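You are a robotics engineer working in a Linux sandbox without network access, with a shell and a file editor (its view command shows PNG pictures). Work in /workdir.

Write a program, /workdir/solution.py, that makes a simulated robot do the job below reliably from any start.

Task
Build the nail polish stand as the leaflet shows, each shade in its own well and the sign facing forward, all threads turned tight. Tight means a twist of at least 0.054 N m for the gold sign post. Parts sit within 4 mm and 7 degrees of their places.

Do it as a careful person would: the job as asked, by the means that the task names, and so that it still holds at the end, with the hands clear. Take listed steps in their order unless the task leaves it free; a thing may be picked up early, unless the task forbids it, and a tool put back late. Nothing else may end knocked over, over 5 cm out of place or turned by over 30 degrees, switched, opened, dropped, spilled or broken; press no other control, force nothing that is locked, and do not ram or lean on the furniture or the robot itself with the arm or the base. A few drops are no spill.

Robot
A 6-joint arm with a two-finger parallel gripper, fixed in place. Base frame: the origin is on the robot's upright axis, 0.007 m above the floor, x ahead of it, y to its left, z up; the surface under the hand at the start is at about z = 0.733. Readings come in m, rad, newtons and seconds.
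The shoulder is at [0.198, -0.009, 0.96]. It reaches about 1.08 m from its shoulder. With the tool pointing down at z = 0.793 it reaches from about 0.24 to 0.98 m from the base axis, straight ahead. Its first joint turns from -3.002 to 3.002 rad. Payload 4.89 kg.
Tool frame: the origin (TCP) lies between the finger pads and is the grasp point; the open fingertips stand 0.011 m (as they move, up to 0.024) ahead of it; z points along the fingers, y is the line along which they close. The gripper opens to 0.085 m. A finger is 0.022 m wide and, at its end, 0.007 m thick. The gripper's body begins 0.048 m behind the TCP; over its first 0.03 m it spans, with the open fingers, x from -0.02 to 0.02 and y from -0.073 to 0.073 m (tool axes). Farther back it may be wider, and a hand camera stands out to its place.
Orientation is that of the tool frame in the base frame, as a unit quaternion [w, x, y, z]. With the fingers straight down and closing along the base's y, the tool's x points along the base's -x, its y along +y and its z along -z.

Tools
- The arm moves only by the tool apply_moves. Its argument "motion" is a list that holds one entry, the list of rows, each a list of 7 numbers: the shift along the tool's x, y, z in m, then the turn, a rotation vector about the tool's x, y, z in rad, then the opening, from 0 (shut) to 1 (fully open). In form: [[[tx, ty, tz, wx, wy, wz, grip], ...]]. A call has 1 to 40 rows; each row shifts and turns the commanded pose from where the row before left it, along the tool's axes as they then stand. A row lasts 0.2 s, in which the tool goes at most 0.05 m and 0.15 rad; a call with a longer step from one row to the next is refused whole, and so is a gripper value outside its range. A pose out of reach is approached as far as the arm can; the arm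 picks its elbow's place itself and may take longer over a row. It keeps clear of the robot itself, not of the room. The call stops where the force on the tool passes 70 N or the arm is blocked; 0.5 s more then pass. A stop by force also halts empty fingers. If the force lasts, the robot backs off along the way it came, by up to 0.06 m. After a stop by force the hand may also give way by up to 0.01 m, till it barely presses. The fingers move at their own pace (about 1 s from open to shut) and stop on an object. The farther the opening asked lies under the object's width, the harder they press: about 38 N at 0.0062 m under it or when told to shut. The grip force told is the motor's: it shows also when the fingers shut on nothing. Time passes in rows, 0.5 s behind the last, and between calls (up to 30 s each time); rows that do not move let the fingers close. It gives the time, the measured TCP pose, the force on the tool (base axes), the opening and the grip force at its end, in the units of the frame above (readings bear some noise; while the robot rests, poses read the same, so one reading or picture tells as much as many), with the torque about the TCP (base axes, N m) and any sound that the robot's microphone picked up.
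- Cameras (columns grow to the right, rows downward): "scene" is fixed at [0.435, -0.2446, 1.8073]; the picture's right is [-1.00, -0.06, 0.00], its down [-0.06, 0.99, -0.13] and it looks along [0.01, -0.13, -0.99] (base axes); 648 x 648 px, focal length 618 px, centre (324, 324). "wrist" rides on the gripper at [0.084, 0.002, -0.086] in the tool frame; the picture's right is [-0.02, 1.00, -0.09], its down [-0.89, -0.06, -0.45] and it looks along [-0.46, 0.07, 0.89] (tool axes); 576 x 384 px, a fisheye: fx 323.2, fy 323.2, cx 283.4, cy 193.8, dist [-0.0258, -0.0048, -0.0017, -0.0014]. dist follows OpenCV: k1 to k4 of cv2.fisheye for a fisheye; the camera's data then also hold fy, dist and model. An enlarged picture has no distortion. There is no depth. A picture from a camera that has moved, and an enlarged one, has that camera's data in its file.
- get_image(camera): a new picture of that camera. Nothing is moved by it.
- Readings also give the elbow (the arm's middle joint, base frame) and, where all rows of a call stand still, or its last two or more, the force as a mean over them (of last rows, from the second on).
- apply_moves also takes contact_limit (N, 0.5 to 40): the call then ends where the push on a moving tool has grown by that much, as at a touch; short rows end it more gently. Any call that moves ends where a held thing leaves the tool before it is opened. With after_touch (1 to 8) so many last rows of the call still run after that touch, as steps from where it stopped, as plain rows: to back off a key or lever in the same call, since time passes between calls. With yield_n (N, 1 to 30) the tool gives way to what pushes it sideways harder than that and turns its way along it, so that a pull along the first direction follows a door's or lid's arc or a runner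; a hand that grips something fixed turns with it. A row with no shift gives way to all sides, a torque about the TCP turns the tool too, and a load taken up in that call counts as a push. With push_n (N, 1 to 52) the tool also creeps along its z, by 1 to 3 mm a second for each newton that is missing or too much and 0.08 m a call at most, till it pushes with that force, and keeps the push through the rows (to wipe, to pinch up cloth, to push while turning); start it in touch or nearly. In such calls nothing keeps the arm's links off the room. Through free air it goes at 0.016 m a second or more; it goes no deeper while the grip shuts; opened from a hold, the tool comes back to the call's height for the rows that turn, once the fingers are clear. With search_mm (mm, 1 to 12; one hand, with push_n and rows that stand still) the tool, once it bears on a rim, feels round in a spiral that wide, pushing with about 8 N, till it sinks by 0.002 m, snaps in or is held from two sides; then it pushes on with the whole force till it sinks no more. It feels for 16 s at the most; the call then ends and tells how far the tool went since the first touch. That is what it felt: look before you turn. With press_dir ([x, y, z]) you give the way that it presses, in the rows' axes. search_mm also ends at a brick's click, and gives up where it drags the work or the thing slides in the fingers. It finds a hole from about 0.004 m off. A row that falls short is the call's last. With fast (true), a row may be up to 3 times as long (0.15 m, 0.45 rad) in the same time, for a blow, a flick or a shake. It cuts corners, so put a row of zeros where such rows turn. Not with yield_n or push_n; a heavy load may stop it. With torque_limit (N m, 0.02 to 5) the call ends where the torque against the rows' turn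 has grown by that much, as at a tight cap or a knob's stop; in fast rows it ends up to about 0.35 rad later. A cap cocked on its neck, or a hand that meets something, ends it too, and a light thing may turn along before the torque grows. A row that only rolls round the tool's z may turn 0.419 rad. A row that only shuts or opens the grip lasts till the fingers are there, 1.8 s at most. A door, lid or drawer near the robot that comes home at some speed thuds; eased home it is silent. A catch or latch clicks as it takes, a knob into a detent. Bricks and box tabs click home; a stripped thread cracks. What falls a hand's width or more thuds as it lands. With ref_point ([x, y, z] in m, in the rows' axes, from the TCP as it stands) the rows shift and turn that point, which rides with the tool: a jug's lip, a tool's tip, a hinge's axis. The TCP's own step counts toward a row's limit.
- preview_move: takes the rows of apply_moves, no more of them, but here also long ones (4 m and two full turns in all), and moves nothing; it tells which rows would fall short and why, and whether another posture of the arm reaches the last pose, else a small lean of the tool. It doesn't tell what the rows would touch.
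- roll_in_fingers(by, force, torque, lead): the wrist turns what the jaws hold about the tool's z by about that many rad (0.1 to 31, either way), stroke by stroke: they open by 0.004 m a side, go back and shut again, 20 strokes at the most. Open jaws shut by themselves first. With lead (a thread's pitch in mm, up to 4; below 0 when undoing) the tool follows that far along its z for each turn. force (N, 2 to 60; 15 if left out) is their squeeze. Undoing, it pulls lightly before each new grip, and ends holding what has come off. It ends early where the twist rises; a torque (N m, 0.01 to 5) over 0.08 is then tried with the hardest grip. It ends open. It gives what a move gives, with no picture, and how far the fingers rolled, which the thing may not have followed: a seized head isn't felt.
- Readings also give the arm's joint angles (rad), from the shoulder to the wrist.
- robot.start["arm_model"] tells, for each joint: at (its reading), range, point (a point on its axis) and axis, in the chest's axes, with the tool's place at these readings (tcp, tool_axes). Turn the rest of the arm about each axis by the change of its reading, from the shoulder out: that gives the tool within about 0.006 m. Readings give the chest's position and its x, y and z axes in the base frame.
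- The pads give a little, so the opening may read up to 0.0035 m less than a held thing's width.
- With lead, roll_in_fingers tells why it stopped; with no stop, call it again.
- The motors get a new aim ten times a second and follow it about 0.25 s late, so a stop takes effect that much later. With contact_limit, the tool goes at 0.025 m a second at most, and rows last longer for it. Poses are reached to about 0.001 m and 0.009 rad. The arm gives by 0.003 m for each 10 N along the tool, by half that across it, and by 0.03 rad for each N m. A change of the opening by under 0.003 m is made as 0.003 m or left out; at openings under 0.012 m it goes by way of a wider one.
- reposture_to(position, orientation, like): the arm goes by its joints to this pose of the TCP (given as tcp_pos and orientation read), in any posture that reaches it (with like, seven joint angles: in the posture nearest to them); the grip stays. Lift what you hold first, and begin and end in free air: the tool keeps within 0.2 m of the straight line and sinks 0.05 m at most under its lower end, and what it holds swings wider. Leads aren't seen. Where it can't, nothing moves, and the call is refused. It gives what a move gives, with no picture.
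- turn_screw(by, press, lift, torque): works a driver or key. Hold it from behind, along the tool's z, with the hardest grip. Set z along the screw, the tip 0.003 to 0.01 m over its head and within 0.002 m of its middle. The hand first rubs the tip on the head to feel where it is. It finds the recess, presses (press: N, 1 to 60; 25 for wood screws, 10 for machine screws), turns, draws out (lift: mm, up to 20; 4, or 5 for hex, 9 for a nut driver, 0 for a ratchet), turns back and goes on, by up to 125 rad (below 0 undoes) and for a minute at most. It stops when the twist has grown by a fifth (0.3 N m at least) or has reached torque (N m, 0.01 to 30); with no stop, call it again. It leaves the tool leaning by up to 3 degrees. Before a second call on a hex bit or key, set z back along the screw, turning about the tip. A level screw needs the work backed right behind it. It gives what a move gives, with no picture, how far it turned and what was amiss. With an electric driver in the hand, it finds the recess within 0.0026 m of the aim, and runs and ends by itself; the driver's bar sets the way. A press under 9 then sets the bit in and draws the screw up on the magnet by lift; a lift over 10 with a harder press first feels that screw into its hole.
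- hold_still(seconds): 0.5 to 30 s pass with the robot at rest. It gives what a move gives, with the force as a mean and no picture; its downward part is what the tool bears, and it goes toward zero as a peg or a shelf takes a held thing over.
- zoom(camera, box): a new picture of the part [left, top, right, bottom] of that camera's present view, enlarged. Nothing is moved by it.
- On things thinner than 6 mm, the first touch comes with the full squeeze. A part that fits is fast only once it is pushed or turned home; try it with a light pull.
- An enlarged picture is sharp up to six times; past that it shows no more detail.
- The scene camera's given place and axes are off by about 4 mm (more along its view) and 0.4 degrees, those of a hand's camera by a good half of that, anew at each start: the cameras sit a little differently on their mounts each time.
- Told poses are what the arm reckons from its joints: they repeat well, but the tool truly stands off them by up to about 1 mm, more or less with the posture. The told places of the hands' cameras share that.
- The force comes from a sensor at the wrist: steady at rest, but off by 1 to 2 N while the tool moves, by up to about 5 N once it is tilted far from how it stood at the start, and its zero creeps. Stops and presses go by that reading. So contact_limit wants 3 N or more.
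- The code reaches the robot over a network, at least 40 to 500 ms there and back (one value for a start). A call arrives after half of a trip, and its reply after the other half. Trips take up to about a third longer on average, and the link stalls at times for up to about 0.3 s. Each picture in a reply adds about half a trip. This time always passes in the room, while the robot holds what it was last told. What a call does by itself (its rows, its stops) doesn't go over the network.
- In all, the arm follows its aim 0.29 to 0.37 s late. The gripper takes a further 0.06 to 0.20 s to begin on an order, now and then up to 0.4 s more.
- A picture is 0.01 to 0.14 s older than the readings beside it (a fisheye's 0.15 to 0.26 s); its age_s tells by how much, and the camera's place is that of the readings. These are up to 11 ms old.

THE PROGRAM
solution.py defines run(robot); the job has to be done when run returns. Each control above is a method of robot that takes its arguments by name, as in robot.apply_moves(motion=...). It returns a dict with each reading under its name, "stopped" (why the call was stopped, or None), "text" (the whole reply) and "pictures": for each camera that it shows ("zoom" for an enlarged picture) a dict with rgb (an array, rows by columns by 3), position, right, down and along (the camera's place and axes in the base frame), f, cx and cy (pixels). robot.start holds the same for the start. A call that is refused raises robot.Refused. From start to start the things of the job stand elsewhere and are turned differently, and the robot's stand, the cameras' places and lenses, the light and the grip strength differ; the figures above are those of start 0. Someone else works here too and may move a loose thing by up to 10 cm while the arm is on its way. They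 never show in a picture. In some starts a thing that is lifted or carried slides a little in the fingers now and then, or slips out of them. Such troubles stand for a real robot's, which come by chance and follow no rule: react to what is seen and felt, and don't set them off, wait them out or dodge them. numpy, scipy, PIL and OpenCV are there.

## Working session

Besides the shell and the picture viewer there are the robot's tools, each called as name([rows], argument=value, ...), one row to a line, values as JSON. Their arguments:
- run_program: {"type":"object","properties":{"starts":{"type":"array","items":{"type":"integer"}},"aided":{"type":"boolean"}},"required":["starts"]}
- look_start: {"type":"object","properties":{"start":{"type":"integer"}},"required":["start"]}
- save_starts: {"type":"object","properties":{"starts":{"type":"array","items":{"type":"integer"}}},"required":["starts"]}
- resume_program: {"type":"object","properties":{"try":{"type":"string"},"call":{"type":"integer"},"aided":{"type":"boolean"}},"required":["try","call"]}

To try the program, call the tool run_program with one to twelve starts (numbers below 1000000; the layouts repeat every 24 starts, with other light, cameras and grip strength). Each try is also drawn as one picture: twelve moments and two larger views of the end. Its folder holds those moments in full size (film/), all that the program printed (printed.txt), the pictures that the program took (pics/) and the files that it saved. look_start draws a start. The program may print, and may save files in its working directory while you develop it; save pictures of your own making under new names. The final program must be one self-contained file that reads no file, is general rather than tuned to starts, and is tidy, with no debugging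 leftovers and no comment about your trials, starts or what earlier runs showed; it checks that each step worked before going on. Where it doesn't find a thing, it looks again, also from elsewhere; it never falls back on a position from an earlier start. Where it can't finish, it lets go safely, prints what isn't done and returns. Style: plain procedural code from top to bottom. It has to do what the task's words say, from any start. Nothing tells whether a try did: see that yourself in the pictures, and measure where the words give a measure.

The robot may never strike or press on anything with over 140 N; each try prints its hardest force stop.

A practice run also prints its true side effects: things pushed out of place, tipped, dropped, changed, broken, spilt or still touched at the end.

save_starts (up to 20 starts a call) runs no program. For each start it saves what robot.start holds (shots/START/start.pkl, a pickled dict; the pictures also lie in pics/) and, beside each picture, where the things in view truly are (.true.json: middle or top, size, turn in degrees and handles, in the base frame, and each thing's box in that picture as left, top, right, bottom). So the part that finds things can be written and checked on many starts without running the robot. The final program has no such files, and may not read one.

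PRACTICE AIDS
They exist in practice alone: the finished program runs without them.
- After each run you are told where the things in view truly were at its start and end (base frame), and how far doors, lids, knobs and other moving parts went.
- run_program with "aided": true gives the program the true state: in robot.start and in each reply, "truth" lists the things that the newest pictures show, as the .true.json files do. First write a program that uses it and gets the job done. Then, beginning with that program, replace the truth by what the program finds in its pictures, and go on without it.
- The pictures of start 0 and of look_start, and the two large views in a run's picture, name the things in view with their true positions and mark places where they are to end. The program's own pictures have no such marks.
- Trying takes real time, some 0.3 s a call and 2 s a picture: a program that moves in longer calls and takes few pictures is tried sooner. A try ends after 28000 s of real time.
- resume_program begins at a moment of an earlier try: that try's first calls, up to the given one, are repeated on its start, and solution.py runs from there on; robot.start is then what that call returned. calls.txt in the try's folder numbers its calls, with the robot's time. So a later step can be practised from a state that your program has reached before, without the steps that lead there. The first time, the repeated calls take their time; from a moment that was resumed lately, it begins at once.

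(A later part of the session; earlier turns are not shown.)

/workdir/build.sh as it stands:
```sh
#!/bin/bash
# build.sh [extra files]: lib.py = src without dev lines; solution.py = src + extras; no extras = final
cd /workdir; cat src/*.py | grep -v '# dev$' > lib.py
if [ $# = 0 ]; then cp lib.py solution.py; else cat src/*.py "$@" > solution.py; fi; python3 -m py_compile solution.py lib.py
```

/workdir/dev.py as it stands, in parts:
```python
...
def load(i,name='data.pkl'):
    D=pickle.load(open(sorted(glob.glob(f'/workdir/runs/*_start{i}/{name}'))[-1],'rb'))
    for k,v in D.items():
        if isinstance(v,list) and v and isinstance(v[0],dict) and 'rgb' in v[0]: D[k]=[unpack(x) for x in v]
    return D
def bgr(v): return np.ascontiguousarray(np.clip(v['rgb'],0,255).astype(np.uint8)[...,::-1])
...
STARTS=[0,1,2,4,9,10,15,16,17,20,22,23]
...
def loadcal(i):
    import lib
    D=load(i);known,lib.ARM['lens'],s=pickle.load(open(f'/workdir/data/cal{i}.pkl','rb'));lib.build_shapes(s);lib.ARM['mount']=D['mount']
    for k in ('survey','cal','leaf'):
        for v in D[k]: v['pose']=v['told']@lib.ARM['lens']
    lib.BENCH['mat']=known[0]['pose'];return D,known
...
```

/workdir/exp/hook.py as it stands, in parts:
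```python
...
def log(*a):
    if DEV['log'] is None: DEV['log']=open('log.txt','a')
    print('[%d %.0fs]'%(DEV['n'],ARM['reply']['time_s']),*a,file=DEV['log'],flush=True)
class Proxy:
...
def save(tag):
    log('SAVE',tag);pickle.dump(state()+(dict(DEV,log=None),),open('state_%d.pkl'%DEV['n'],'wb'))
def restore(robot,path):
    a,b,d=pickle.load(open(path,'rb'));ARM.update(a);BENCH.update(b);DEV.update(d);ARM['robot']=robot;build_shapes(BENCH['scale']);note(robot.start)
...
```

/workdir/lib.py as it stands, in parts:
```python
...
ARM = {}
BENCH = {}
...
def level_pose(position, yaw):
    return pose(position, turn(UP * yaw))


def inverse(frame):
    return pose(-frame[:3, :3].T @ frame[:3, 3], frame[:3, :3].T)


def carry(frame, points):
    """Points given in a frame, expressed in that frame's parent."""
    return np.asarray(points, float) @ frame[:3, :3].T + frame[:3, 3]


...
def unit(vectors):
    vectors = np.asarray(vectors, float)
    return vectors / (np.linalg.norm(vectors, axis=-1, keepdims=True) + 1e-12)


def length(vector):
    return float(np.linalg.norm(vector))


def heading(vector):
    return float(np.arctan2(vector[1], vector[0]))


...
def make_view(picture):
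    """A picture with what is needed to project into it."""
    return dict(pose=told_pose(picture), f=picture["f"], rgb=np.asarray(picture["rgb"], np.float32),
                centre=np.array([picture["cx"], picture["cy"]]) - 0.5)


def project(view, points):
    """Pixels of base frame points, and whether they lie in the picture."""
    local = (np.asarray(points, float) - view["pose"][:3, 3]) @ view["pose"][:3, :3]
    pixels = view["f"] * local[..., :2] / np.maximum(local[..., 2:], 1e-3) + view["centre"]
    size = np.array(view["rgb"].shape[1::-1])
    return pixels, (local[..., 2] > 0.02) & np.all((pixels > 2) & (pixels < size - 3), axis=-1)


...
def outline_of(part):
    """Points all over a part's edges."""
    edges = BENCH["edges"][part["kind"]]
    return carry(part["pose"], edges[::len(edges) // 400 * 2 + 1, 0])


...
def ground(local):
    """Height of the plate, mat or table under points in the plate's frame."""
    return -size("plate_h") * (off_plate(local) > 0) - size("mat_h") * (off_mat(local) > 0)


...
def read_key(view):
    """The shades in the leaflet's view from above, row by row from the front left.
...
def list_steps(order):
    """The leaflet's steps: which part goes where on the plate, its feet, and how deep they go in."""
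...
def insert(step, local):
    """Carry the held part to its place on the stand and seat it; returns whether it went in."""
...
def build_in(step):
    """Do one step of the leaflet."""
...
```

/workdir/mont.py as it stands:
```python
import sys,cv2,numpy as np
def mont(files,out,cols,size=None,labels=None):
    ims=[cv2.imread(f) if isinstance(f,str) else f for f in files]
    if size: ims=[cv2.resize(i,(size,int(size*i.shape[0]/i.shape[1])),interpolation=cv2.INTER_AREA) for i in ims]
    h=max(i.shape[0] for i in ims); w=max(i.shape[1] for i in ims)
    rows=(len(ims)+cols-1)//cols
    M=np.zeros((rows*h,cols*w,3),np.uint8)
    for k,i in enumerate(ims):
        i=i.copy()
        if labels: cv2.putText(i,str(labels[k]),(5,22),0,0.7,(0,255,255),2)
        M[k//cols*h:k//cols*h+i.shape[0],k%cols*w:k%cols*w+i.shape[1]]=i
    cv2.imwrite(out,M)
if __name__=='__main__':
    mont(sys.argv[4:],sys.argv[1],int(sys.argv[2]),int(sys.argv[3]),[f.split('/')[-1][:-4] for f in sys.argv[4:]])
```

```bash
cd /workdir && cat src/80_handle.py src/90_build.py; cat dev.py; ls runs; cat runs/016_start0/log.txt | tail -80
```

```text
# --------------------------------------------------------------- handling parts

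def above(tool, width=None):
    """A pose raised until the hand and its load are over every loose part."""
    return drawn_in(shifted(tool, UP * max(0.03, skyline() + 0.02 - carry(tool, load_points(width))[:, 2].min())))


def glance(part, view, freedom, reaches=(0.006, 0.003, 0.002)):
    """A copy of a part, refitted in one picture."""
    seen = dict(part)
    seen["match"] = fit(seen, [view], freedom, reaches, bodies(BENCH["parts"], part), pose(middle_of(part)))
    log("  glance", part["name"], view["n"], round(seen["match"], 2), six(inverse(part["pose"]) @ seen["pose"]))  # dev
    return seen


def strayed(part, seen):
    """The farthest that any point of a part lies from where it was thought to be."""
    return np.linalg.norm(outline_of(seen) - outline_of(part), axis=1).max()


def holding():
    """Whether the jaws still stand at the width of what they took."""
    return ARM["held"] is not None and -3.5 * MM < ARM["width"] - ARM["span"] < 2.5 * MM


def measure_hold():
    """Fit the held part's pose in the fingers; returns whether it is there."""
    if not holding():
        return False
    part = ARM["held"]
    view = shoot(outline_of(dict(part, pose=ARM["tool"] @ ARM["hold"])), 0.012)
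    part["match"] = 0.0
    for slide, tip in [(0, 0)] + [(slide, tip) for slide in (0, 0.006, 0.012) for tip in (0, -0.15, 0.15)]:
        seen = dict(part, pose=view["tool"] @ pose([0, 0, slide], turn([0, tip, 0])) @ ARM["hold"])
        seen["match"] = fit(seen, [view], [0.002, 0.001, 0.003, 0.01, 0.05, 0.01], (0.006, 0.003, 0.0015),
                            None, view["tool"])
        part.update(max(part, seen, key=lambda each: each["match"]))
        if part["match"] > 0.75:
            break
    log("  hold", view["n"], round(part["match"], 2), six(inverse(view["tool"]) @ part["pose"] @ inverse(ARM["hold"])), ARM["width"])  # dev
    ARM["hold"] = inverse(view["tool"]) @ part["pose"]
    return True


def pick(part, plan):
    """Take a part by the planned grasp, after a last look; returns whether it is in the hand."""
    ARM["grip"] = plan["open"] / JAW
    fly(above(part["pose"] @ inverse(plan["hold"]), plan["open"]))
    seen = glance(part, shoot(outline_of(part), 0.012), [0.01, 0.01, 0, 0, 0, 0.05])
    if seen["match"] < 0.5 or strayed(part, seen) > 0.004:
        return False
    part.update(seen)
    tool = part["pose"] @ inverse(plan["hold"])
    reply = send(line(ARM["aim"], above(tool)) + line(above(tool), tool), contact_limit=5)
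    if reply["stopped"] and ARM["tool"][2, 3] > tool[2, 3] + 2 * MM:
        glide(above(tool))
        return False
    ARM.update(held=part, hold=inverse(ARM["tool"]) @ part["pose"], span=plan["width"])
    set_jaws(0)
    log("  shut", ARM["width"], plan["width"], ARM["reply"]["wrist_force"])  # dev
    if holding():
        lifted = shifted(ARM["aim"], UP * 0.015)
        send(line(ARM["aim"], lifted, 0.005) + line(lifted, shifted(lifted, UP * 0.015), 0.01))
    if measure_hold():
        return True
    let_go(plan["open"])
    return False


def let_go(width):
    """Open the jaws and rise clear."""
    set_jaws(max(width, ARM["width"] + 0.005))
    ARM["held"] = None
    lifted = shifted(ARM["aim"], UP * 0.03)
    send(line(ARM["aim"], lifted, 0.008) + line(lifted, above(lifted)))


def move_stand(frame):
    """Carry the base plate and all that is built on it to a new pose."""
    change = frame @ inverse(BENCH["plate"]["pose"])
    for part in stand_parts():
        part["pose"] = change @ part["pose"]


def stand_parts():
    return [part for part in BENCH["parts"] if part.get("built") and part["kind"] != "mat"]


def fit_stand(views, reaches):
    """Refit all that is built so far as one shape; returns whether it was found."""
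    edges, solids = [], []
    for part in stand_parts():
        local = inverse(BENCH["plate"]["pose"]) @ part["pose"]
        edges.append(BENCH["edges"][part["kind"]] @ local[:3, :3].T)
        edges[-1][:, 0] += local[:3, 3]
        solids.append(BENCH["solids"][part["kind"]].copy())
        solids[-1][:, :3] = carry(local, solids[-1][:, :3])
    BENCH["edges"]["stand"], BENCH["solids"]["stand"] = np.concatenate(edges), np.concatenate(solids)
    stand = dict(kind="stand", pose=BENCH["plate"]["pose"])
    others = bodies([part for part in BENCH["parts"] if not part.get("built")])
    score = fit(stand, views, [0.02, 0.02, 0.0003, 0, 0, 0.1], reaches, others)
    log("  stand", views[0]["n"], round(score, 2), six(inverse(BENCH["plate"]["pose"]) @ stand["pose"]))  # dev
    if score > 0.55:
        move_stand(stand["pose"])
    return score > 0.55


def held_pose():
    return ARM["tool"] @ ARM["hold"]


def line_up(frame, feet):
    """Bring the held part to a pose, correcting until its feet (points of it) stand true."""
    glide(frame @ inverse(ARM["hold"]), 0.008, rest=3)
    for attempt in range(5):
        misses = (carry(frame, feet) - carry(held_pose(), feet)) * [1, 1, 0]
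        log("    miss", (misses[:, :2] @ frame[:2, :2] / MM).round(2).ravel())  # dev
        if np.linalg.norm(misses, axis=1).max() < (0.35 + 0.08 * attempt) * MM:
            break
        spin = turn_vector(frame[:3, :3] @ held_pose()[:3, :3].T) * UP * (len(feet) > 1)
        send([pose(ARM["aim"][:3, 3] + 0.7 * misses.mean(axis=0), turn(0.7 * spin) @ ARM["aim"][:3, :3])])


def press_down(seat, force=5):
    """Lower the held part straight down until it bears; returns how far it stays above its seat."""
    drop = held_pose()[2, 3] - seat[2, 3] + 2.5 * MM
    glide(shifted(ARM["aim"], -UP * drop), 0.002, rest=2, contact_limit=force)
    log("    pressed", six(inverse(seat) @ held_pose()), ARM["reply"]["wrist_force"], bool(ARM["reply"]["stopped"]))  # dev
    return held_pose()[2, 3] - seat[2, 3]


def screw_tight():
    """Run the held post down its stud, then twist it home; returns whether it is tight."""
    for _ in range(4):
        reply = note(ARM["robot"].roll_in_fingers(by=25, force=4, torque=0.025, lead=0.8))
        ARM.update(aim=ARM["tool"], trust=1, grip=ARM["width"] / JAW)
        if reply["stopped"]:
            break
    for _ in range(8):
        set_jaws(ARM["span"] + 0.008)
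        if ARM["reply"]["joint angles"][-1] > 2.2:
            glide(ARM["aim"] @ pose(axes=turn([0, 0, -1.5])))
        set_jaws(0)
        if not holding():
            return False
        before = ARM["tool"]
        reply = send([ARM["aim"] @ pose(axes=turn([0, 0, 0.015 * row])) for row in range(1, 41)], 0,
                     torque_limit=TWIST)
        log("    twist", turn_vector(before[:3, :3].T @ ARM["tool"][:3, :3])[2], reply["stopped"])  # dev
        if "torque" in (reply["stopped"] or "") and turn_vector(before[:3, :3].T @ ARM["tool"][:3, :3])[2] < 0.1:
            return True
    return False


# ------------------------------------------------------------------- building

def list_steps(order):
    """The leaflet's steps: which part goes where on the plate, its feet, and how deep they go in."""
    steps = []

    def add(name, place, feet, depth):
        steps.append(dict(name=name, place=pose(place), feet=np.array(feet, float), depth=depth))

    for end in (-1, 1):
        add("post", [end * size("stud_x"), size("stud_y"), 0], [[0, 0, 0]], size("stud_h"))
    for end in (-1, 1):
        add("side", [end * size("slot_x"), size("slot_y"), -size("tongue_h")],
            [[0, -size("tongue_l"), 0], [0, size("tongue_l"), 0]], size("tongue_h"))
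    treads = size("first_h") - size("tongue_h") + size("step_h") * np.arange(3)
    for row in range(3):
        add("rail", [0, well_place(row, 0)[1], treads[row]],
            [[-size("slot_x"), 0, 0], [size("slot_x"), 0, 0]], size("tab_h"))
    for row in (2, 1, 0):
        for column in range(4):
            add(order[4 * row + column] + " bottle",
                [*well_place(row, column), treads[row] + size("rail_h") - size("well_h")], [[0, 0, 0]], size("well_h"))
    add("sign", [0, size("stud_y"), size("post_h")], [[-size("stud_x"), 0, 0], [size("stud_x"), 0, 0]],
        size("pin_h") - size("post_h"))
    return steps


def insert(step, local):
    """Carry the held part to its place on the stand and seat it; returns whether it went in."""
    def seat(rise=0.0):
        return shifted(BENCH["plate"]["pose"] @ local, UP * rise)

    fly(seat(step["depth"] + 0.012) @ inverse(ARM["hold"]))
    for attempt in range(10):
        if not measure_hold():
            return False
        if not fit_stand([shoot(carry(seat(step["depth"]), step["feet"]), 0.06)], (0.012, 0.006, 0.003, 0.002)):
            return False
        aside = 0.7 * MM * np.sqrt(max(0, attempt - 1)) * np.array([np.cos(2.4 * attempt), np.sin(2.4 * attempt), 0])
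        line_up(shifted(seat(step["depth"] + 2.5 * MM), aside), step["feet"])
        gap = press_down(seat())
        if gap < (0.6 * step["depth"] if step["name"] == "post" else 4 * MM):
            return holding()
        glide(shifted(ARM["aim"], UP * (step["depth"] + 3 * MM - gap)), 0.004)
    return False


def build_in(step):
    """Do one step of the leaflet."""
    plans = []
    for part in loose_parts():
        if part["name"] == step["name"]:
            plan = plan_move(part, alike(part["kind"], BENCH["plate"]["pose"] @ step["place"]),
                             0.05 if part["kind"] == "post" else 0.5, grasps_on(part))
            plans += [(part, plan)] if plan else []
    part, plan = min(plans, key=lambda each: each[1]["total"])
    log("STEP", step["name"], loc(part), "cost %.2f total %.2f spare %.3f" % (plan["cost"], plan["total"], plan["open"] - plan["width"]))  # dev
    local = inverse(BENCH["plate"]["pose"]) @ plan["seat"]
    if not (pick(part, plan) and insert(step, local) and (part["kind"] != "post" or screw_tight())):
        raise RuntimeError("failed " + step["name"])
    let_go(plan["width"] + 0.007)
    part.update(pose=BENCH["plate"]["pose"] @ local, built=True)
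    view = shoot(outline_of(part), 0.04)
    fit_stand([view], (0.012, 0.006, 0.003, 0.002))
    glance(part, view, [0.003] * 3 + [0.03] * 3)
import numpy as np, time, os, sys, pickle, cv2, json, glob
from scipy.spatial.transform import Rotation as Rot
np.set_printoptions(suppress=True,linewidth=200,precision=4)
def Rq(q): return Rot.from_quat([q[1],q[2],q[3],q[0]]).as_matrix()
def down(yaw,pitch=0): return Rot.from_euler('z',yaw).as_matrix()@np.diag([-1.,1,-1])@Rot.from_euler('y',pitch).as_matrix()
S={}
def rows(robot,rw,**k):
    r=robot.apply_moves(motion=[[[float(x) for x in q] for q in rw]],**k);S['r']=r;return r
def go(robot,p,R,g=1,still=2,**k):
    p0=np.array(S['r']['tcp_pos']);R0=Rq(S['r']['orientation'])
    w=Rot.from_matrix(R0.T@R).as_rotvec();d=np.array(p)-p0
    n=int(max(1,np.ceil(np.linalg.norm(d)/.045),np.ceil(np.linalg.norm(w)/.14)))
    rw=[[*((R0@Rot.from_rotvec(w*i/n).as_matrix()).T@d/n),*(w/n),g] for i in range(n)]+[[0]*6+[g]]*still
    return rows(robot,rw,**k)
def err(tag,p,R):
    r=S['r'];print(tag,r['time_s'],np.round((np.array(r['tcp_pos'])-p)*1000,2),np.round(Rot.from_matrix(Rq(r['orientation'])@R.T).as_rotvec()*1000,0),r['joint angles'],r['stopped'])
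def truth(i):
    s={}
    for cam in ('scene','wrist'):
        for t in json.load(open(f'/workdir/shots/{i}/pics/000_{cam}.true.json'))['things']:
            s[(t['name'],tuple(t['centre']))]=t
    return list(s.values())
def unpack(v):
    import lib
    v=dict(v);v['rgb']=cv2.imdecode(v['rgb'],1).astype(np.float32)
    if 'hand' not in v: v['hand']=lib.placed(lib.gripper_solids(v['width']),v['tool'])
    return v
def load(i,name='data.pkl'):
    D=pickle.load(open(sorted(glob.glob(f'/workdir/runs/*_start{i}/{name}'))[-1],'rb'))
    for k,v in D.items():
        if isinstance(v,list) and v and isinstance(v[0],dict) and 'rgb' in v[0]: D[k]=[unpack(x) for x in v]
    return D
def bgr(v): return np.ascontiguousarray(np.clip(v['rgb'],0,255).astype(np.uint8)[...,::-1])
from mont import mont
def draw(v,parts,others=None,z=1,crop=None):
    import lib
    im=cv2.resize(bgr(v),None,fx=z,fy=z,interpolation=cv2.INTER_CUBIC)
    for p in parts:
        e=lib.visible_edges(p,v,others)
        for q,o in zip(e['pixels'],e['outline']):
            cv2.circle(im,tuple(int(round(((a+.5)*z-.5)*16)) for a in q),12,(0,255,255) if o else (0,0,255),-1,cv2.LINE_AA,4)
    return im
def calib(D,verbose=False):
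    import lib
    from lib import ARM,BENCH,MM
    ARM['lens']=np.eye(4);ARM['mount']=D['mount'];lib.build_shapes(.965)
    plate=dict(kind='plate',pose=D['F'].copy())
    q=lib.fit(plate,D['cal'],[.05,.05,.02,0,0,.2],[.03,.02,.012])
    q2=0;lib.fit_lens([plate],D['cal'],[.012,.008,.004,.002,.0015])
    for k,V in D.items():
        if isinstance(V,list):
            for v in V:
                if v['tool'] is not None: v['pose']=v['told']@ARM['lens']
    if verbose: print('q %.2f %.2f'%(q,q2),'scale %.4f'%BENCH['scale'],plate['pose'][:3,3],'lens',(ARM['lens'][:3,3]*1000).round(2),(lib.turn_vector(ARM['lens'][:3,:3])*1000).round(1))
    return plate
def bp(v,u,w,z):
    d=v['pose'][:3,:3]@[(u-v['centre'][0])/v['f'],(w-v['centre'][1])/v['f'],1];return v['pose'][:3,3]+d*(z-v['pose'][2,3])/d[2]
STARTS=[0,1,2,4,9,10,15,16,17,20,22,23]
def fake(D):
    import lib,types
    lib.wake(types.SimpleNamespace(start=D['start']))
def loadcal(i):
    import lib
    D=load(i);known,lib.ARM['lens'],s=pickle.load(open(f'/workdir/data/cal{i}.pkl','rb'));lib.build_shapes(s);lib.ARM['mount']=D['mount']
    for k in ('survey','cal','leaf'):
        for v in D[k]: v['pose']=v['told']@lib.ARM['lens']
    lib.BENCH['mat']=known[0]['pose'];return D,known
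def crops(part,V,n=4,side=400,parts=None,pad=20):
    import lib
    out=[];pts=lib.carry(part['pose'],lib.BENCH['edges'][part['kind']][:,0])
    for v in sorted(V,key=lambda v:-lib.project(v,pts)[1].mean())[:n]:
        px,ok=lib.project(v,pts)
        if not ok.any(): out.append(np.zeros((side,side,3),np.uint8));continue
        lo,hi=px[ok].min(0),px[ok].max(0);h=(hi-lo).max()/2+pad;c=(lo+hi)/2;z=side/2/h
        im=cv2.warpAffine(bgr(v),np.array([[z,0,side/2-z*c[0]],[0,z,side/2-z*c[1]]]),(side,side),flags=cv2.INTER_CUBIC)
        for p in parts or [part]:
            e=lib.visible_edges(p,v)
            for q,o in zip(e['pixels'],e['outline']): cv2.circle(im,tuple(int(a*16) for a in (q-c)*z+side/2),12,(0,255,255) if o else (0,0,255),-1,cv2.LINE_AA,4)
        out.append(im)
    return out
def last(i): return sorted(glob.glob(f'/workdir/runs/*_start{i}')+glob.glob(f'/workdir/runs/*_start{i}_*'))[-1]
def getview(d,n): return unpack(pickle.load(open(f'{d}/views/{n}.pkl','rb')))
002_start1
004_start0
005_start0
006_start0
006_start1
008_start0
008_start1
009_start12
010_start10
010_start15
010_start16
010_start17
010_start2
010_start20
010_start22
010_start23
010_start4
010_start9
011_start4
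012_start0
012_start17
013_start0
014_start0
015_start0
016_start0
017_start0
[124 401s]   stand 124 0.8 [ 0.28  0.18 -0.    0.   -0.    6.7 ]
[125 403s]     miss [-0.09  0.87]
[126 405s]     miss [-0.78 -0.62]
[127 407s]     miss [ 0.25 -0.18]
[128 409s]     pressed [-0.08 -0.44  4.12 -3.2  -1.6   1.6 ] [0.6, -0.1, 0.4] True
[129 409s] roll_in_fingers {'by': 25, 'force': 4, 'torque': 0.025, 'lead': 0.8} wrist_force: [0.5, -0.3, -0.5]|mean force: [0.65, -0.16, -0.67]|ft_torque: [0.04, 0.07, -0.02]|grip_width: 0.0216|fingers rolled: 18.151|strokes: 7
[130 478s] roll_in_fingers {'by': 25, 'force': 4, 'torque': 0.025, 'lead': 0.8} wrist_force: [0.0, 0.5, -0.5]|mean force: [0.04, 0.58, -0.62]|ft_torque: [-0.08, 0.0, -0.01]|grip_width: 0.0211|fingers rolled: 5.445|strokes: 4|stopped: the twist at the wrist rose to the torque asked for
[133 524s]     twist 0.28169926192657896 stopped in row 21: the torque grew by the amount asked; the commanded pose is now the measured one
[136 529s]     twist 0.012165470472599206 stopped in row 3: the torque grew by the amount asked; the commanded pose is now the measured one
[139 534s]   stand 139 0.89 [-1.1  -0.66 -0.02 -0.    0.   -9.4 ]
[139 534s]   glance post 139 0.86 [ 0.1  -0.03 -0.01  0.7   0.3  -0.2 ]
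[139 534s] SAVE after 1
[139 534s] STEP side [242.5  31.1 -15.5] cost 0.00 total 0.08 spare 0.016
[141 541s]   glance side 141 0.85 [ 0.12 -0.02  0.    0.    0.   -0.9 ]
[143 549s]   shut 0.0061 0.005574448289374238 [-0.2, -0.2, -1.0]
[145 552s]   hold 145 0.86 [  0.35  -0.84  -0.32   0.4  -19.4   -0.4 ] 0.0061
[148 562s]   hold 148 0.86 [ 0.19  0.01 -0.09 -1.1  17.1   0.8 ] 0.0061
[149 562s]   stand 149 0.89 [ 0.02 -0.07  0.02 -0.   -0.   -0.5 ]
[150 565s]     miss [0.23 1.22 0.03 1.23]
[151 566s]     miss [-0.14  0.11  0.09  0.11]
[152 569s]     pressed [-0.07 -0.01  0.77  4.9  -1.7   2.4 ] [-0.5, -0.4, -0.7] True
[155 575s]   stand 155 0.92 [-0.05  0.08  0.04 -0.   -0.    1.4 ]
[155 575s]   glance side 155 0.87 [-0.01 -0.13  0.5   0.2   0.6   2.8 ]
[155 575s] SAVE after 2
[155 575s] STEP side [229.6  78.6 -15.6] cost 0.00 total 0.03 spare 0.016
[157 582s]   glance side 157 0.85 [0.06 0.14 0.   0.   0.   0.4 ]
[159 589s]   shut 0.0061 0.005574448289374238 [-0.3, 0.4, -0.7]
[161 592s]   hold 161 0.86 [  0.47  -0.26  -0.38  -1.5  -20.6    1.4 ] 0.0061
[163 599s]   hold 163 0.86 [ 0.4  -0.08 -0.18  0.4  15.3   0.1 ] 0.0061
[164 599s]   stand 164 0.89 [ 0.22  0.38  0.01 -0.    0.   -2.3 ]
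[165 602s]     miss [-0.08 -0.65  0.01 -0.65]
[166 603s]     miss [0.1  0.65 0.19 0.65]
[167 605s]     miss [-0.24 -0.5  -0.15 -0.5 ]
[168 606s]     miss [-0.24 -0.5  -0.15 -0.5 ]
[169 610s]     pressed [ 0.07  0.26  0.8   3.4  -3.4   0.9 ] [0.0, -0.1, -0.1] True
[172 615s]   stand 172 0.91 [-0.1   0.05  0.07  0.   -0.    2.6 ]
[172 615s]   glance side 172 0.83 [-0.   -0.11  0.72  3.4  -0.7  -3.1 ]
[172 615s] SAVE after 3
[172 615s] STEP rail [261.1 -33.9 -15.4] cost 0.00 total 0.53 spare 0.009
[174 621s]   glance rail 174 0.96 [0.12 0.19 0.   0.   0.   0.7 ]
[176 628s]   shut 0.0392 0.03892334068720959 [0.2, 0.1, -0.6]
[178 631s]   hold 178 0.96 [-0.05  0.28 -0.21 -0.8  -1.9   0.6 ] 0.0392
[181 643s]   hold 181 0.95 [ 0.06 -0.05  0.02  0.4   0.    0.3 ] 0.0392
[182 643s]   stand 182 0.86 [ 0.35  0.01  0.13  0.   -0.    3.4 ]
[183 646s]     miss [-0.38 -0.16 -0.37  0.94]
[184 647s]     miss [ 0.55  0.42  0.55 -0.43]
[185 649s]     miss [-0.6  -0.27 -0.6  -1.13]
[186 650s]     miss [ 0.67 -0.53  0.67  0.57]
[187 652s]     miss [-0.41  0.66 -0.41 -0.19]
[189 657s]     pressed [-0.48  0.07  0.57  0.6   0.1  -5.7 ] [0.1, -0.7, -0.8] True
[192 662s]   stand 192 0.87 [-0.14 -0.27  0.34  0.    0.   -2.6 ]
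[192 662s]   glance rail 192 0.95 [-0.52  0.07  0.77 -1.3   2.3  -2.9 ]
[192 662s] SAVE after 4
[192 662s] STEP rail [245.9 -94.6 -15.8] cost 0.00 total 0.69 spare 0.005
[194 669s]   glance rail 194 0.97 [-0.17 -0.01 -0.   -0.   -0.    0.  ]
[196 676s]   shut 0.0392 0.03892334068720959 [0.6, 0.0, -1.4]
[198 680s]   hold 198 0.95 [ 0.05 -0.11  0.06 -0.4  -0.4  -0.9 ] 0.0392
[201 691s]   hold 201 0.94 [ 0.07 -0.13  0.1   0.5  -1.7  -0.1 ] 0.0392
[202 691s]   stand 202 0.86 [-0.05  0.02  0.31  0.   -0.    2.1 ]
[203 694s]     miss [-0.57 -0.28 -0.56  0.44]
[204 695s]     miss [-0.48  0.4  -0.48 -0.4 ]
[205 697s]     miss [-0.48  0.4  -0.48 -0.4 ]
[206 699s]     miss [ 0.67 -0.71  0.67  0.01]
[207 700s]     miss [ 0.77 -0.74  0.77 -0.02]
[209 705s]     pressed [ 0.17 -0.18  0.04 -1.8   2.3   4.2 ] [-0.2, -0.6, -1.1] True
[212 710s]   stand 212 0.86 [ 0.4   0.06  0.15  0.   -0.    2.1 ]
[212 710s]   glance rail 212 0.96 [-0.16 -0.01 -0.03  1.3  -1.9   2.1 ]
[212 710s] SAVE after 5
[212 710s] STEP rail [ 235.7 -154.9  -16.2] cost 0.00 total 0.04 spare 0.016
[214 718s]   glance rail 214 0.96 [-0.02  0.04 -0.   -0.   -0.    0.1 ]
[216 725s]   shut 0.0392 0.03892334068720959 [-0.1, 0.3, -1.4]
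[217 725s] apply_moves {} wrist_force: [-0.1, 0.4, -1.4]|ft_torque: [-0.05, -0.01, -0.03]|grip_width: 0.0008|stopped in row 9: the held thing left the tool; the commanded pose is now the measured one
[219 733s] Traceback (most recent call last):
  File "solution.py", line 1475, in run
    build_in(step);save('after %d'%k)
    ~~~~~~~~^^^^^^
  File "solution.py", line 1433, in build_in
    raise RuntimeError("failed " + step["name"])
RuntimeError: failed rail
```

View /workdir/start0/pics/000_scene.png

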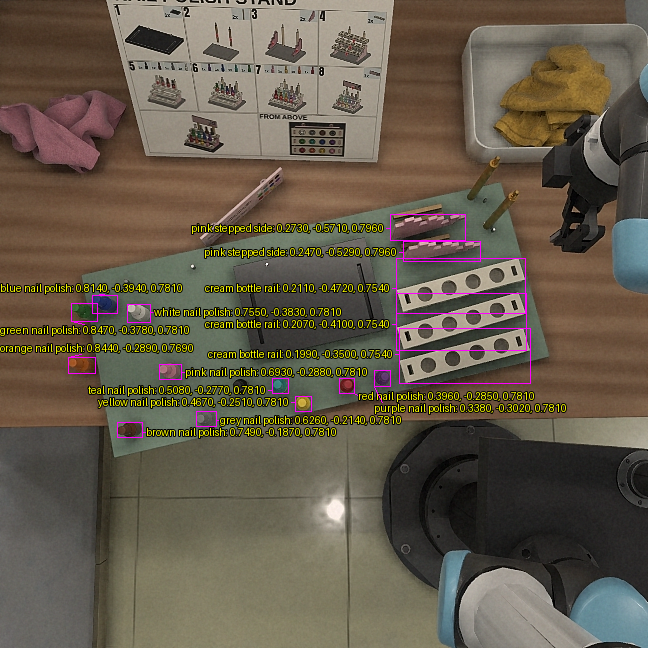

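```bash
cd /workdir && cat > exp/e2.py <<'EOF'
def run(robot):
    robot=Proxy(robot);restore(robot,'/workdir/runs/016_start0/state_212.pkl')
    try:
        for k,step in list(enumerate(list_steps(BENCH['order'])))[6:]:
            for t in range(3):
                try:
                    build_in(step);break
                except RuntimeError as e:
                    log('ERR',e)
                    if ARM['held'] is not None or t==2: raise
            save('after %d'%k)
    except Exception: log(traceback.format_exc())
EOF
sed -i 's/for attempt in range(5):\n        misses/XX/' src/80_handle.py && ./build.sh exp/hook.py exp/e2.py
```

```text
(no output)
```

resume_program(try="016_start0", call=212)

```text
start 0: the program ran to its end; ended at 752 s after 11 calls; force stops 0; side effects: stand row0 is still touched; picture: runs/018_start0/film.png
truly, at the start (base frame, m): pink stepped side middle [0.247, -0.529, 0.796], turned -75.0 degrees; pink stepped side middle [0.273, -0.571, 0.796], turned -70.0 degrees; cream bottle rail middle [0.199, -0.35, 0.754], turned 19.0 degrees; cream bottle rail middle [0.207, -0.41, 0.754], turned 20.0 degrees; cream bottle rail middle [0.211, -0.472, 0.754], turned -161.0 degrees; red nail polish middle [0.396, -0.285, 0.781], turned -175.0 degrees; orange nail polish middle [0.844, -0.289, 0.769], turned 8.0 degrees; yellow nail polish middle [0.467, -0.251, 0.781], turned 84.0 degrees; pink nail polish middle [0.693, -0.288, 0.781], turned -172.0 degrees; green nail polish middle [0.847, -0.378, 0.781], turned -120.0 degrees; teal nail polish middle [0.508, -0.277, 0.781], turned 3.0 degrees; blue nail polish middle [0.814, -0.394, 0.781], turned 96.0 degrees; purple nail polish middle [0.338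, -0.302, 0.781], turned -162.0 degrees; white nail polish middle [0.755, -0.383, 0.781], turned 161.0 degrees; grey nail polish middle [0.626, -0.214, 0.781], turned 138.0 degrees; brown nail polish middle [0.749, -0.187, 0.781], turned -100.0 degrees
truly, at the end (base frame, m): pink stepped side middle [0.261, -0.564, 0.76], turned -73.0 degrees; pink stepped side middle [0.29, -0.613, 0.76], turned -73.0 degrees; cream bottle rail middle [0.481, -0.463, 0.872], turned -163.0 degrees; cream bottle rail middle [0.208, -0.411, 0.754], turned 20.0 degrees; cream bottle rail middle [0.211, -0.472, 0.754], turned -161.0 degrees; red nail polish middle [0.396, -0.285, 0.781], turned -175.0 degrees; orange nail polish middle [0.844, -0.289, 0.769], turned 8.0 degrees; yellow nail polish middle [0.467, -0.251, 0.781], turned 84.0 degrees; pink nail polish middle [0.693, -0.288, 0.781], turned -172.0 degrees; green nail polish middle [0.847, -0.378, 0.781], turned -120.0 degrees; teal nail polish middle [0.508, -0.277, 0.781], turned 3.0 degrees; blue nail polish middle [0.814, -0.394, 0.781], turned 96.0 degrees; purple nail polish middle [0.338, -0.302, 0.781], turned -162.0 degrees; white nail polish middle [0.755, -0.383, 0.781], turned 161.0 degrees; grey nail polish middle [0.626, -0.214, 0.781], turned 138.0 degrees; brown nail polish middle [0.749, -0.187, 0.781], turned -100.0 degrees
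```

```bash
cd /workdir && ./lg 0; cat runs/018_start0/calls.txt | head -20; wc -l runs/018_start0/calls.txt runs/016_start0/calls.txt; head -5 runs/016_start0/calls.txt;  tail -12 runs/016_start0/calls.txt
```

```text
[212 720s] STEP rail [ 235.7 -154.9  -16.2] cost 0.00 total 0.04 spare 0.016
[213 727s] ERR the arm was held up on its way
[213 727s] STEP rail [ 235.7 -154.9  -16.2] cost 0.00 total 0.04 spare 0.016
[215 730s]   glance rail 215 0.96 [-0.12  0.14 -0.   -0.   -0.    0.5 ]
[217 737s]   shut 0.0392 0.03892334068720959 [0.4, 0.2, -1.3]
[219 740s]   hold 219 0.96 [ 0.07 -0.07  0.05 -0.5   4.5   0.9 ] 0.0392
[222 752s]   hold 222 0.95 [ 0.03 -0.1   0.09  0.5   1.2   0.7 ] 0.0392
[223 752s]   stand 223 0.38 [ 1.66  2.48 -0.   -0.    0.    3.4 ]
[223 752s] ERR failed rail
[223 752s] Traceback (most recent call last):
  File "solution.py", line 1477, in run
    build_in(step);break
    ~~~~~~~~^^^^^^
  File "solution.py", line 1433, in build_in
    raise RuntimeError("failed " + step["name"])
RuntimeError: failed rail

1 2.2 s apply_moves
2 7.1 s apply_moves
3 7.1 s zoom
4 10.7 s apply_moves
5 10.8 s zoom
6 15.8 s apply_moves
7 15.8 s zoom
8 20.1 s apply_moves
9 20.1 s zoom
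10 27.7 s apply_moves
11 27.8 s zoom
12 32.4 s apply_moves
13 32.5 s zoom
14 39.4 s apply_moves
15 39.5 s zoom
16 39.6 s zoom
17 45.2 s apply_moves
18 45.2 s zoom
19 49.1 s apply_moves
20 49.1 s zoom
 223 runs/018_start0/calls.txt
 219 runs/016_start0/calls.txt
 442 total
1 2.2 s apply_moves
2 7.1 s apply_moves
3 7.1 s zoom
4 10.7 s apply_moves
5 10.8 s zoom
208 701.7 s apply_moves
209 705.2 s apply_moves
210 707.1 s apply_moves
211 710.5 s apply_moves
212 710.6 s zoom
213 717.9 s apply_moves
214 718.0 s zoom
215 723.1 s apply_moves
216 725.3 s apply_moves
217 727.6 s apply_moves
218 730.0 s apply_moves
219 733.4 s apply_moves
```

View /workdir/runs/018_start0/film.png

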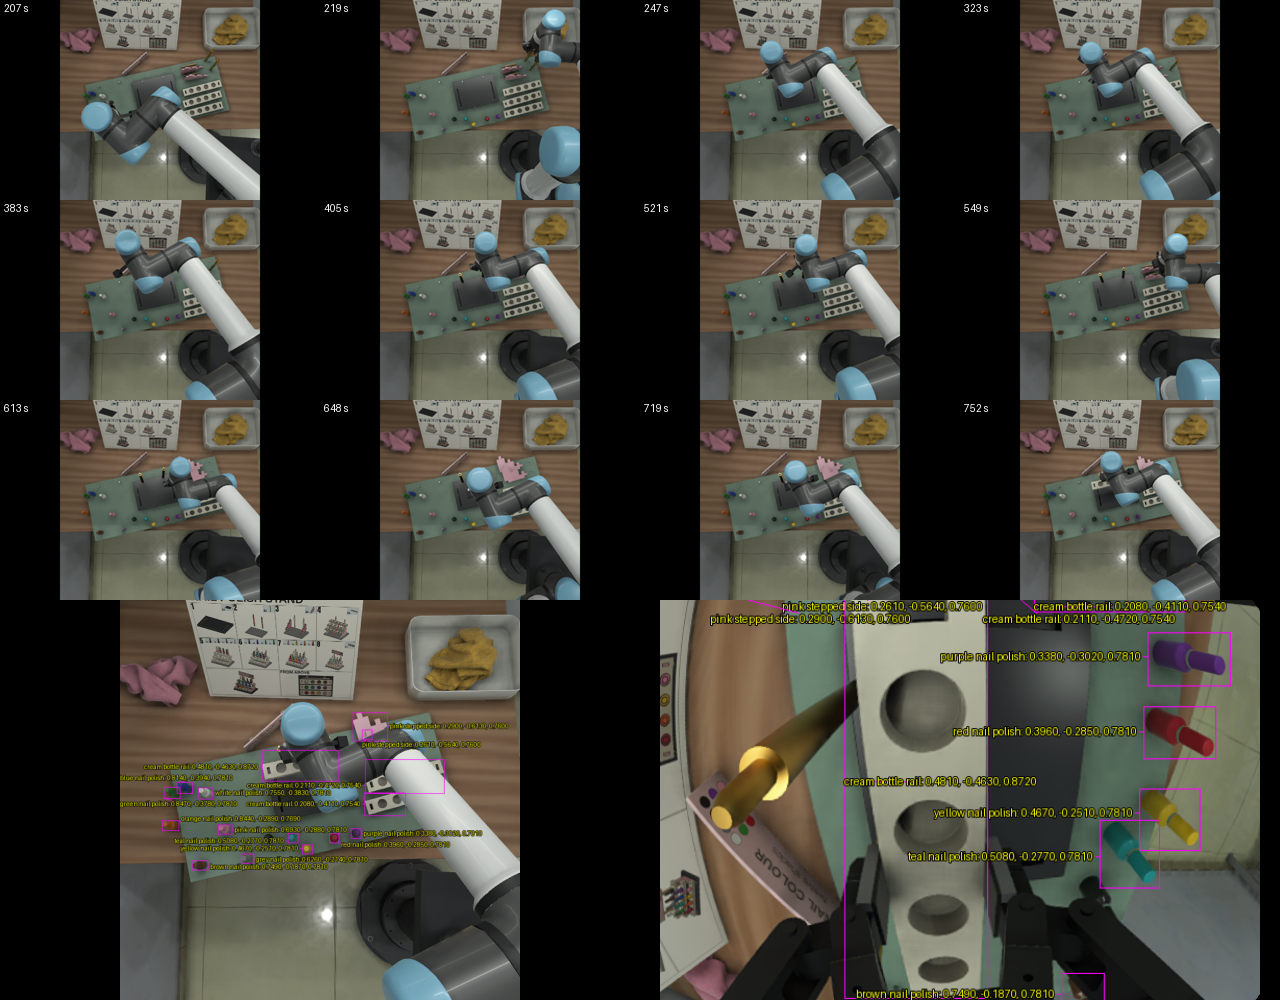

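```bash
cd /workdir && python3 mont.py tmp/a.png 3 600 shots/2/pics/000_scene.png shots/9/pics/000_scene.png shots/15/pics/000_scene.png shots/2/pics/000_wrist.png shots/9/pics/000_wrist.png shots/15/pics/000_wrist.png; ls data
```

```text
cal0.pkl
cal1.pkl
cal10.pkl
cal15.pkl
cal16.pkl
cal17.pkl
cal2.pkl
cal20.pkl
cal22.pkl
cal23.pkl
cal4.pkl
cal9.pkl
parts0.pkl
parts1.pkl
parts10.pkl
parts15.pkl
parts16.pkl
parts17.pkl
parts2.pkl
parts20.pkl
parts22.pkl
parts23.pkl
parts4.pkl
parts9.pkl
```

View /workdir/tmp/a.png

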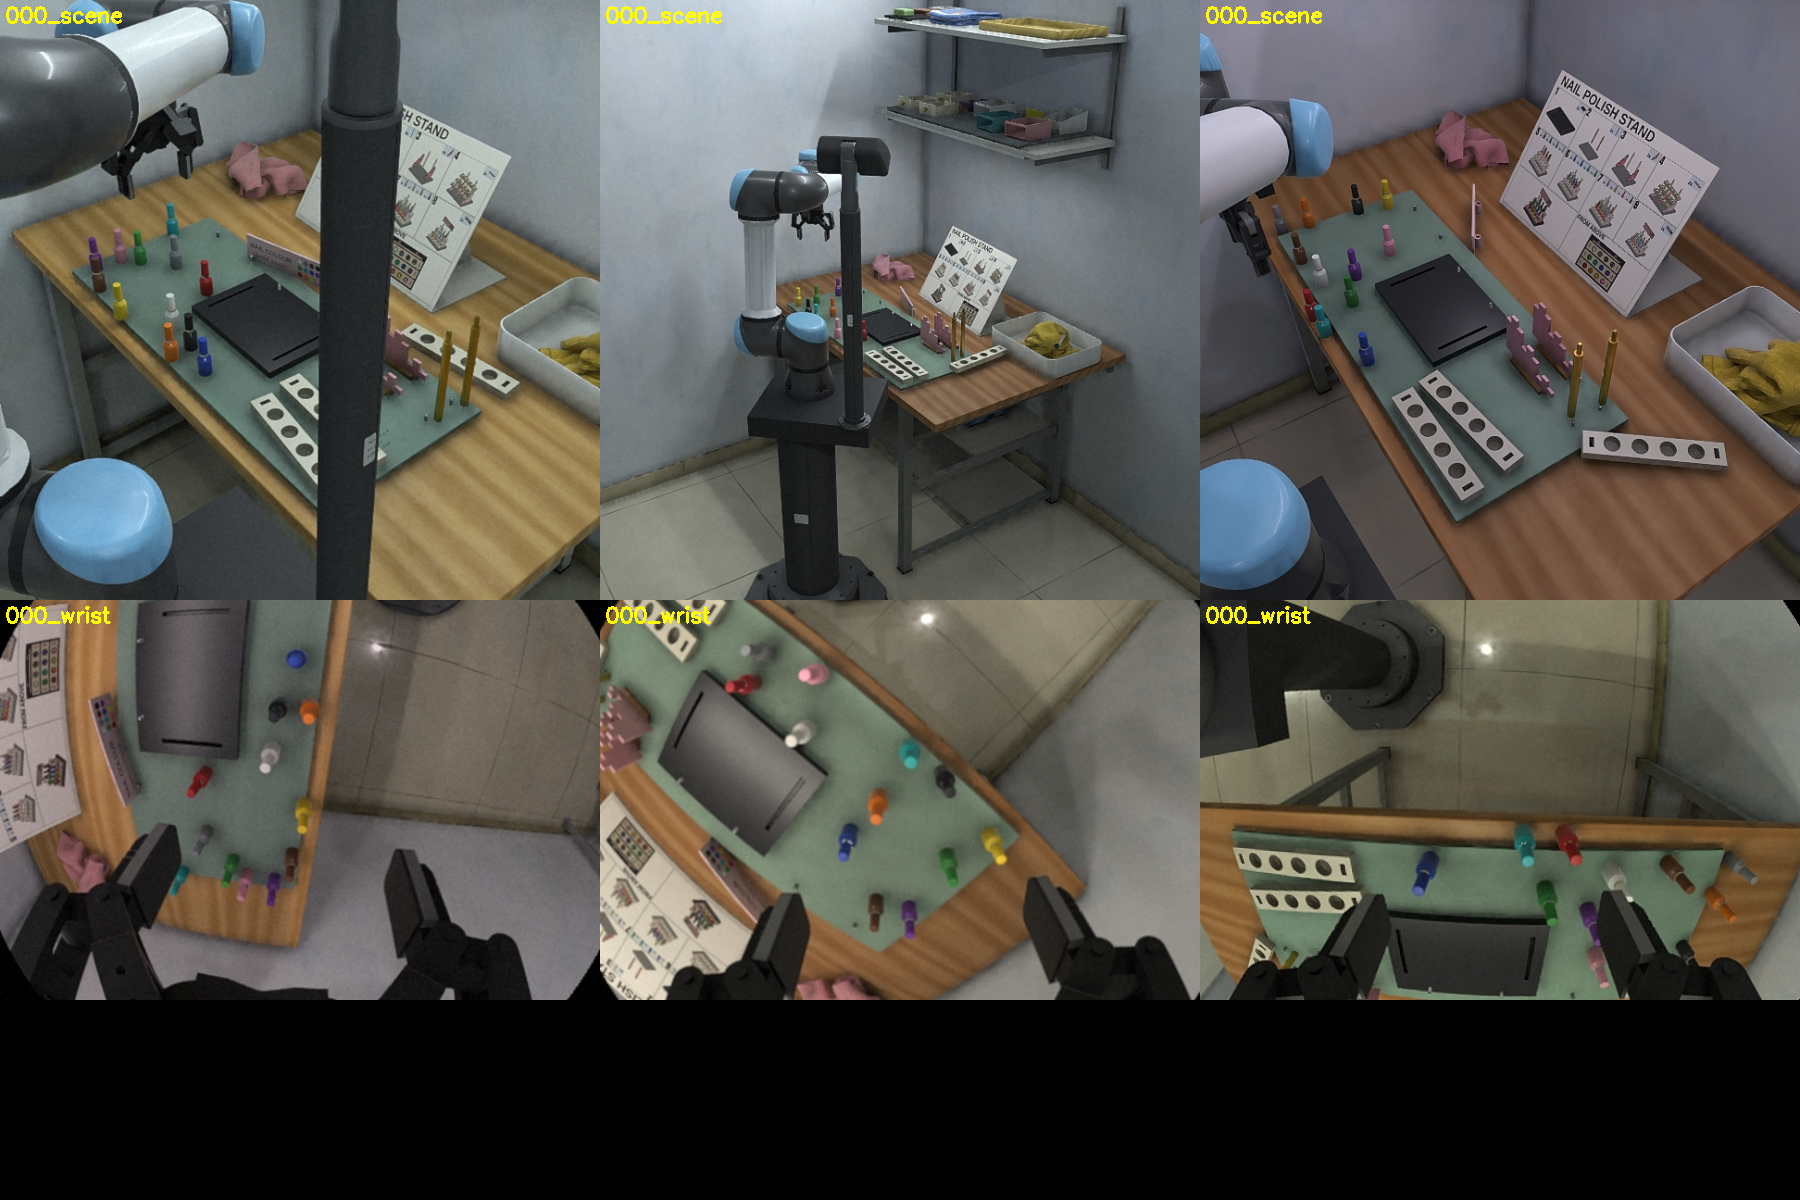

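```bash
cd /workdir && export OMP_NUM_THREADS=1 OPENBLAS_NUM_THREADS=1 && cat > tmp/t1.py <<'EOF'
import sys;sys.path.insert(0,'/workdir')
from dev import *
import lib
from lib import *
ims=[]
for i in STARTS:
    D,known=loadcal(i)
    res=[(read_key(v),v) for v in D['leaf']]
    (m,names,c),v=min(res,key=lambda r:r[0][0])
    rays=np.column_stack([c-v['centre'],[v['f']]*4])@v['pose'][:3,:3].T
    loc=rays@BENCH['mat'][:3,:3];flat=loc[:,:2]/-loc[:,2:]
    o=np.argsort([heading(q) for q in flat-flat.mean(0)]);rays=rays[o]
    # parallelogram
    d=np.linalg.solve(np.column_stack([rays[1],-rays[2],rays[3]]),rays[0]);P=rays*np.r_[1,d][:,None]
    eye=v['pose'][:3,3];table=BENCH['mat'][2,3]+ground(np.array([9.,9]))
    P=eye+P*(table+0.015-eye[2])/P[:2,2].mean()
    x=unit(P[1]-P[0]+P[2]-P[3]);u=unit(P[2]+P[3]-P[0]-P[1])
    F=level_pose([*P[:2,:2].mean(0),table],heading(x))
    parts=pickle.load(open(f'data/parts{i}.pkl','rb'))
    if isinstance(parts,tuple): parts=parts[0]
    near=sorted((round(-carry(inverse(F),outline_of(p))[:,1].max(),3),p['kind']) for p in parts if p['kind']!='mat')[:2]
    print(i,len(D['leaf']),'w %.3f h %.3f'%(length(P[1]-P[0]),length(P[3]-P[0])),'xz %.3f'%x[2],'slope %.0f'%np.degrees(np.arcsin(u[2])),'yaw %.1f'%np.degrees(heading(x)),carry(inverse(BENCH['mat']),F[:3,3]),near)
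    s=make_view(D['start']['pictures']['scene']);im=bgr(s)
    def L(a,b,col):
        p=project(s,carry(F,np.linspace(a,b,30)))[0];cv2.polylines(im,[p.astype(np.int32)],False,col,1)
    L([-.7,0,0],[.7,0,0],(0,255,255));L([-.7,0,.08],[.7,0,.08],(0,0,255))
    t=np.array([0,np.hypot(*u[:2]),u[2]])*.33
    for a in(-.3,.08): L([a,0,0],t+[a,0,0],(0,255,0))
    L(t+[-.3,0,0],t+[.08,0,0],(0,255,0));ims.append(im)
mont(ims,'tmp/a.png',4,480,STARTS)
EOF
python3 tmp/t1.py
```

```text
0 1 w 0.096 h 0.067 xz 0.084 slope 61 yaw -179.9 [ 0.07    0.2535 -0.0279] [(np.float64(0.043), 'sign'), (np.float64(0.051), 'post')]
1 1 w 0.096 h 0.066 xz -0.051 slope 59 yaw 172.9 [ 0.0952  0.2766 -0.027 ] [(np.float64(-0.015), 'sign'), (np.float64(0.177), 'post')]
2 1 w 0.095 h 0.067 xz 0.011 slope 61 yaw 175.8 [ 0.0361  0.2664 -0.0271] [(np.float64(0.029), 'rail'), (np.float64(0.118), 'sign')]
4 1 w 0.096 h 0.065 xz 0.020 slope 57 yaw 166.4 [ 0.0955  0.2592 -0.0284] [(np.float64(0.095), 'sign'), (np.float64(0.141), 'post')]
9 1 w 0.095 h 0.066 xz -0.031 slope 59 yaw -139.9 [ 0.1123  0.2659 -0.0284] [(np.float64(0.012), 'rail'), (np.float64(0.073), 'sign')]
10 1 w 0.094 h 0.068 xz -0.025 slope 62 yaw 176.9 [ 0.0803  0.2306 -0.0283] [(np.float64(-0.037), 'bottle'), (np.float64(0.096), 'post')]
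15 1 w 0.095 h 0.067 xz 0.023 slope 59 yaw -94.2 [ 0.0825  0.2753 -0.0266] [(np.float64(0.055), 'sign'), (np.float64(0.059), 'rail')]
16 1 w 0.095 h 0.066 xz 0.011 slope 57 yaw -172.7 [ 0.1554  0.2634 -0.0284] [(np.float64(0.019), 'sign'), (np.float64(0.14), 'plate')]
17 1 w 0.096 h 0.066 xz -0.058 slope 59 yaw -178.6 [ 0.0634  0.245  -0.028 ] [(np.float64(0.045), 'sign'), (np.float64(0.123), 'side')]
20 1 w 0.095 h 0.070 xz 0.008 slope 63 yaw -177.9 [ 0.06    0.2823 -0.0276] [(np.float64(0.089), 'sign'), (np.float64(0.163), 'post')]
22 1 w 0.095 h 0.067 xz -0.029 slope 61 yaw -172.2 [ 0.036   0.2485 -0.0277] [(np.float64(0.079), 'sign'), (np.float64(0.145), 'plate')]
23 1 w 0.096 h 0.067 xz -0.042 slope 60 yaw -175.1 [ 0.1312  0.2898 -0.0271] [(np.float64(0.015), 'sign'), (np.float64(0.141), 'bottle')]
```

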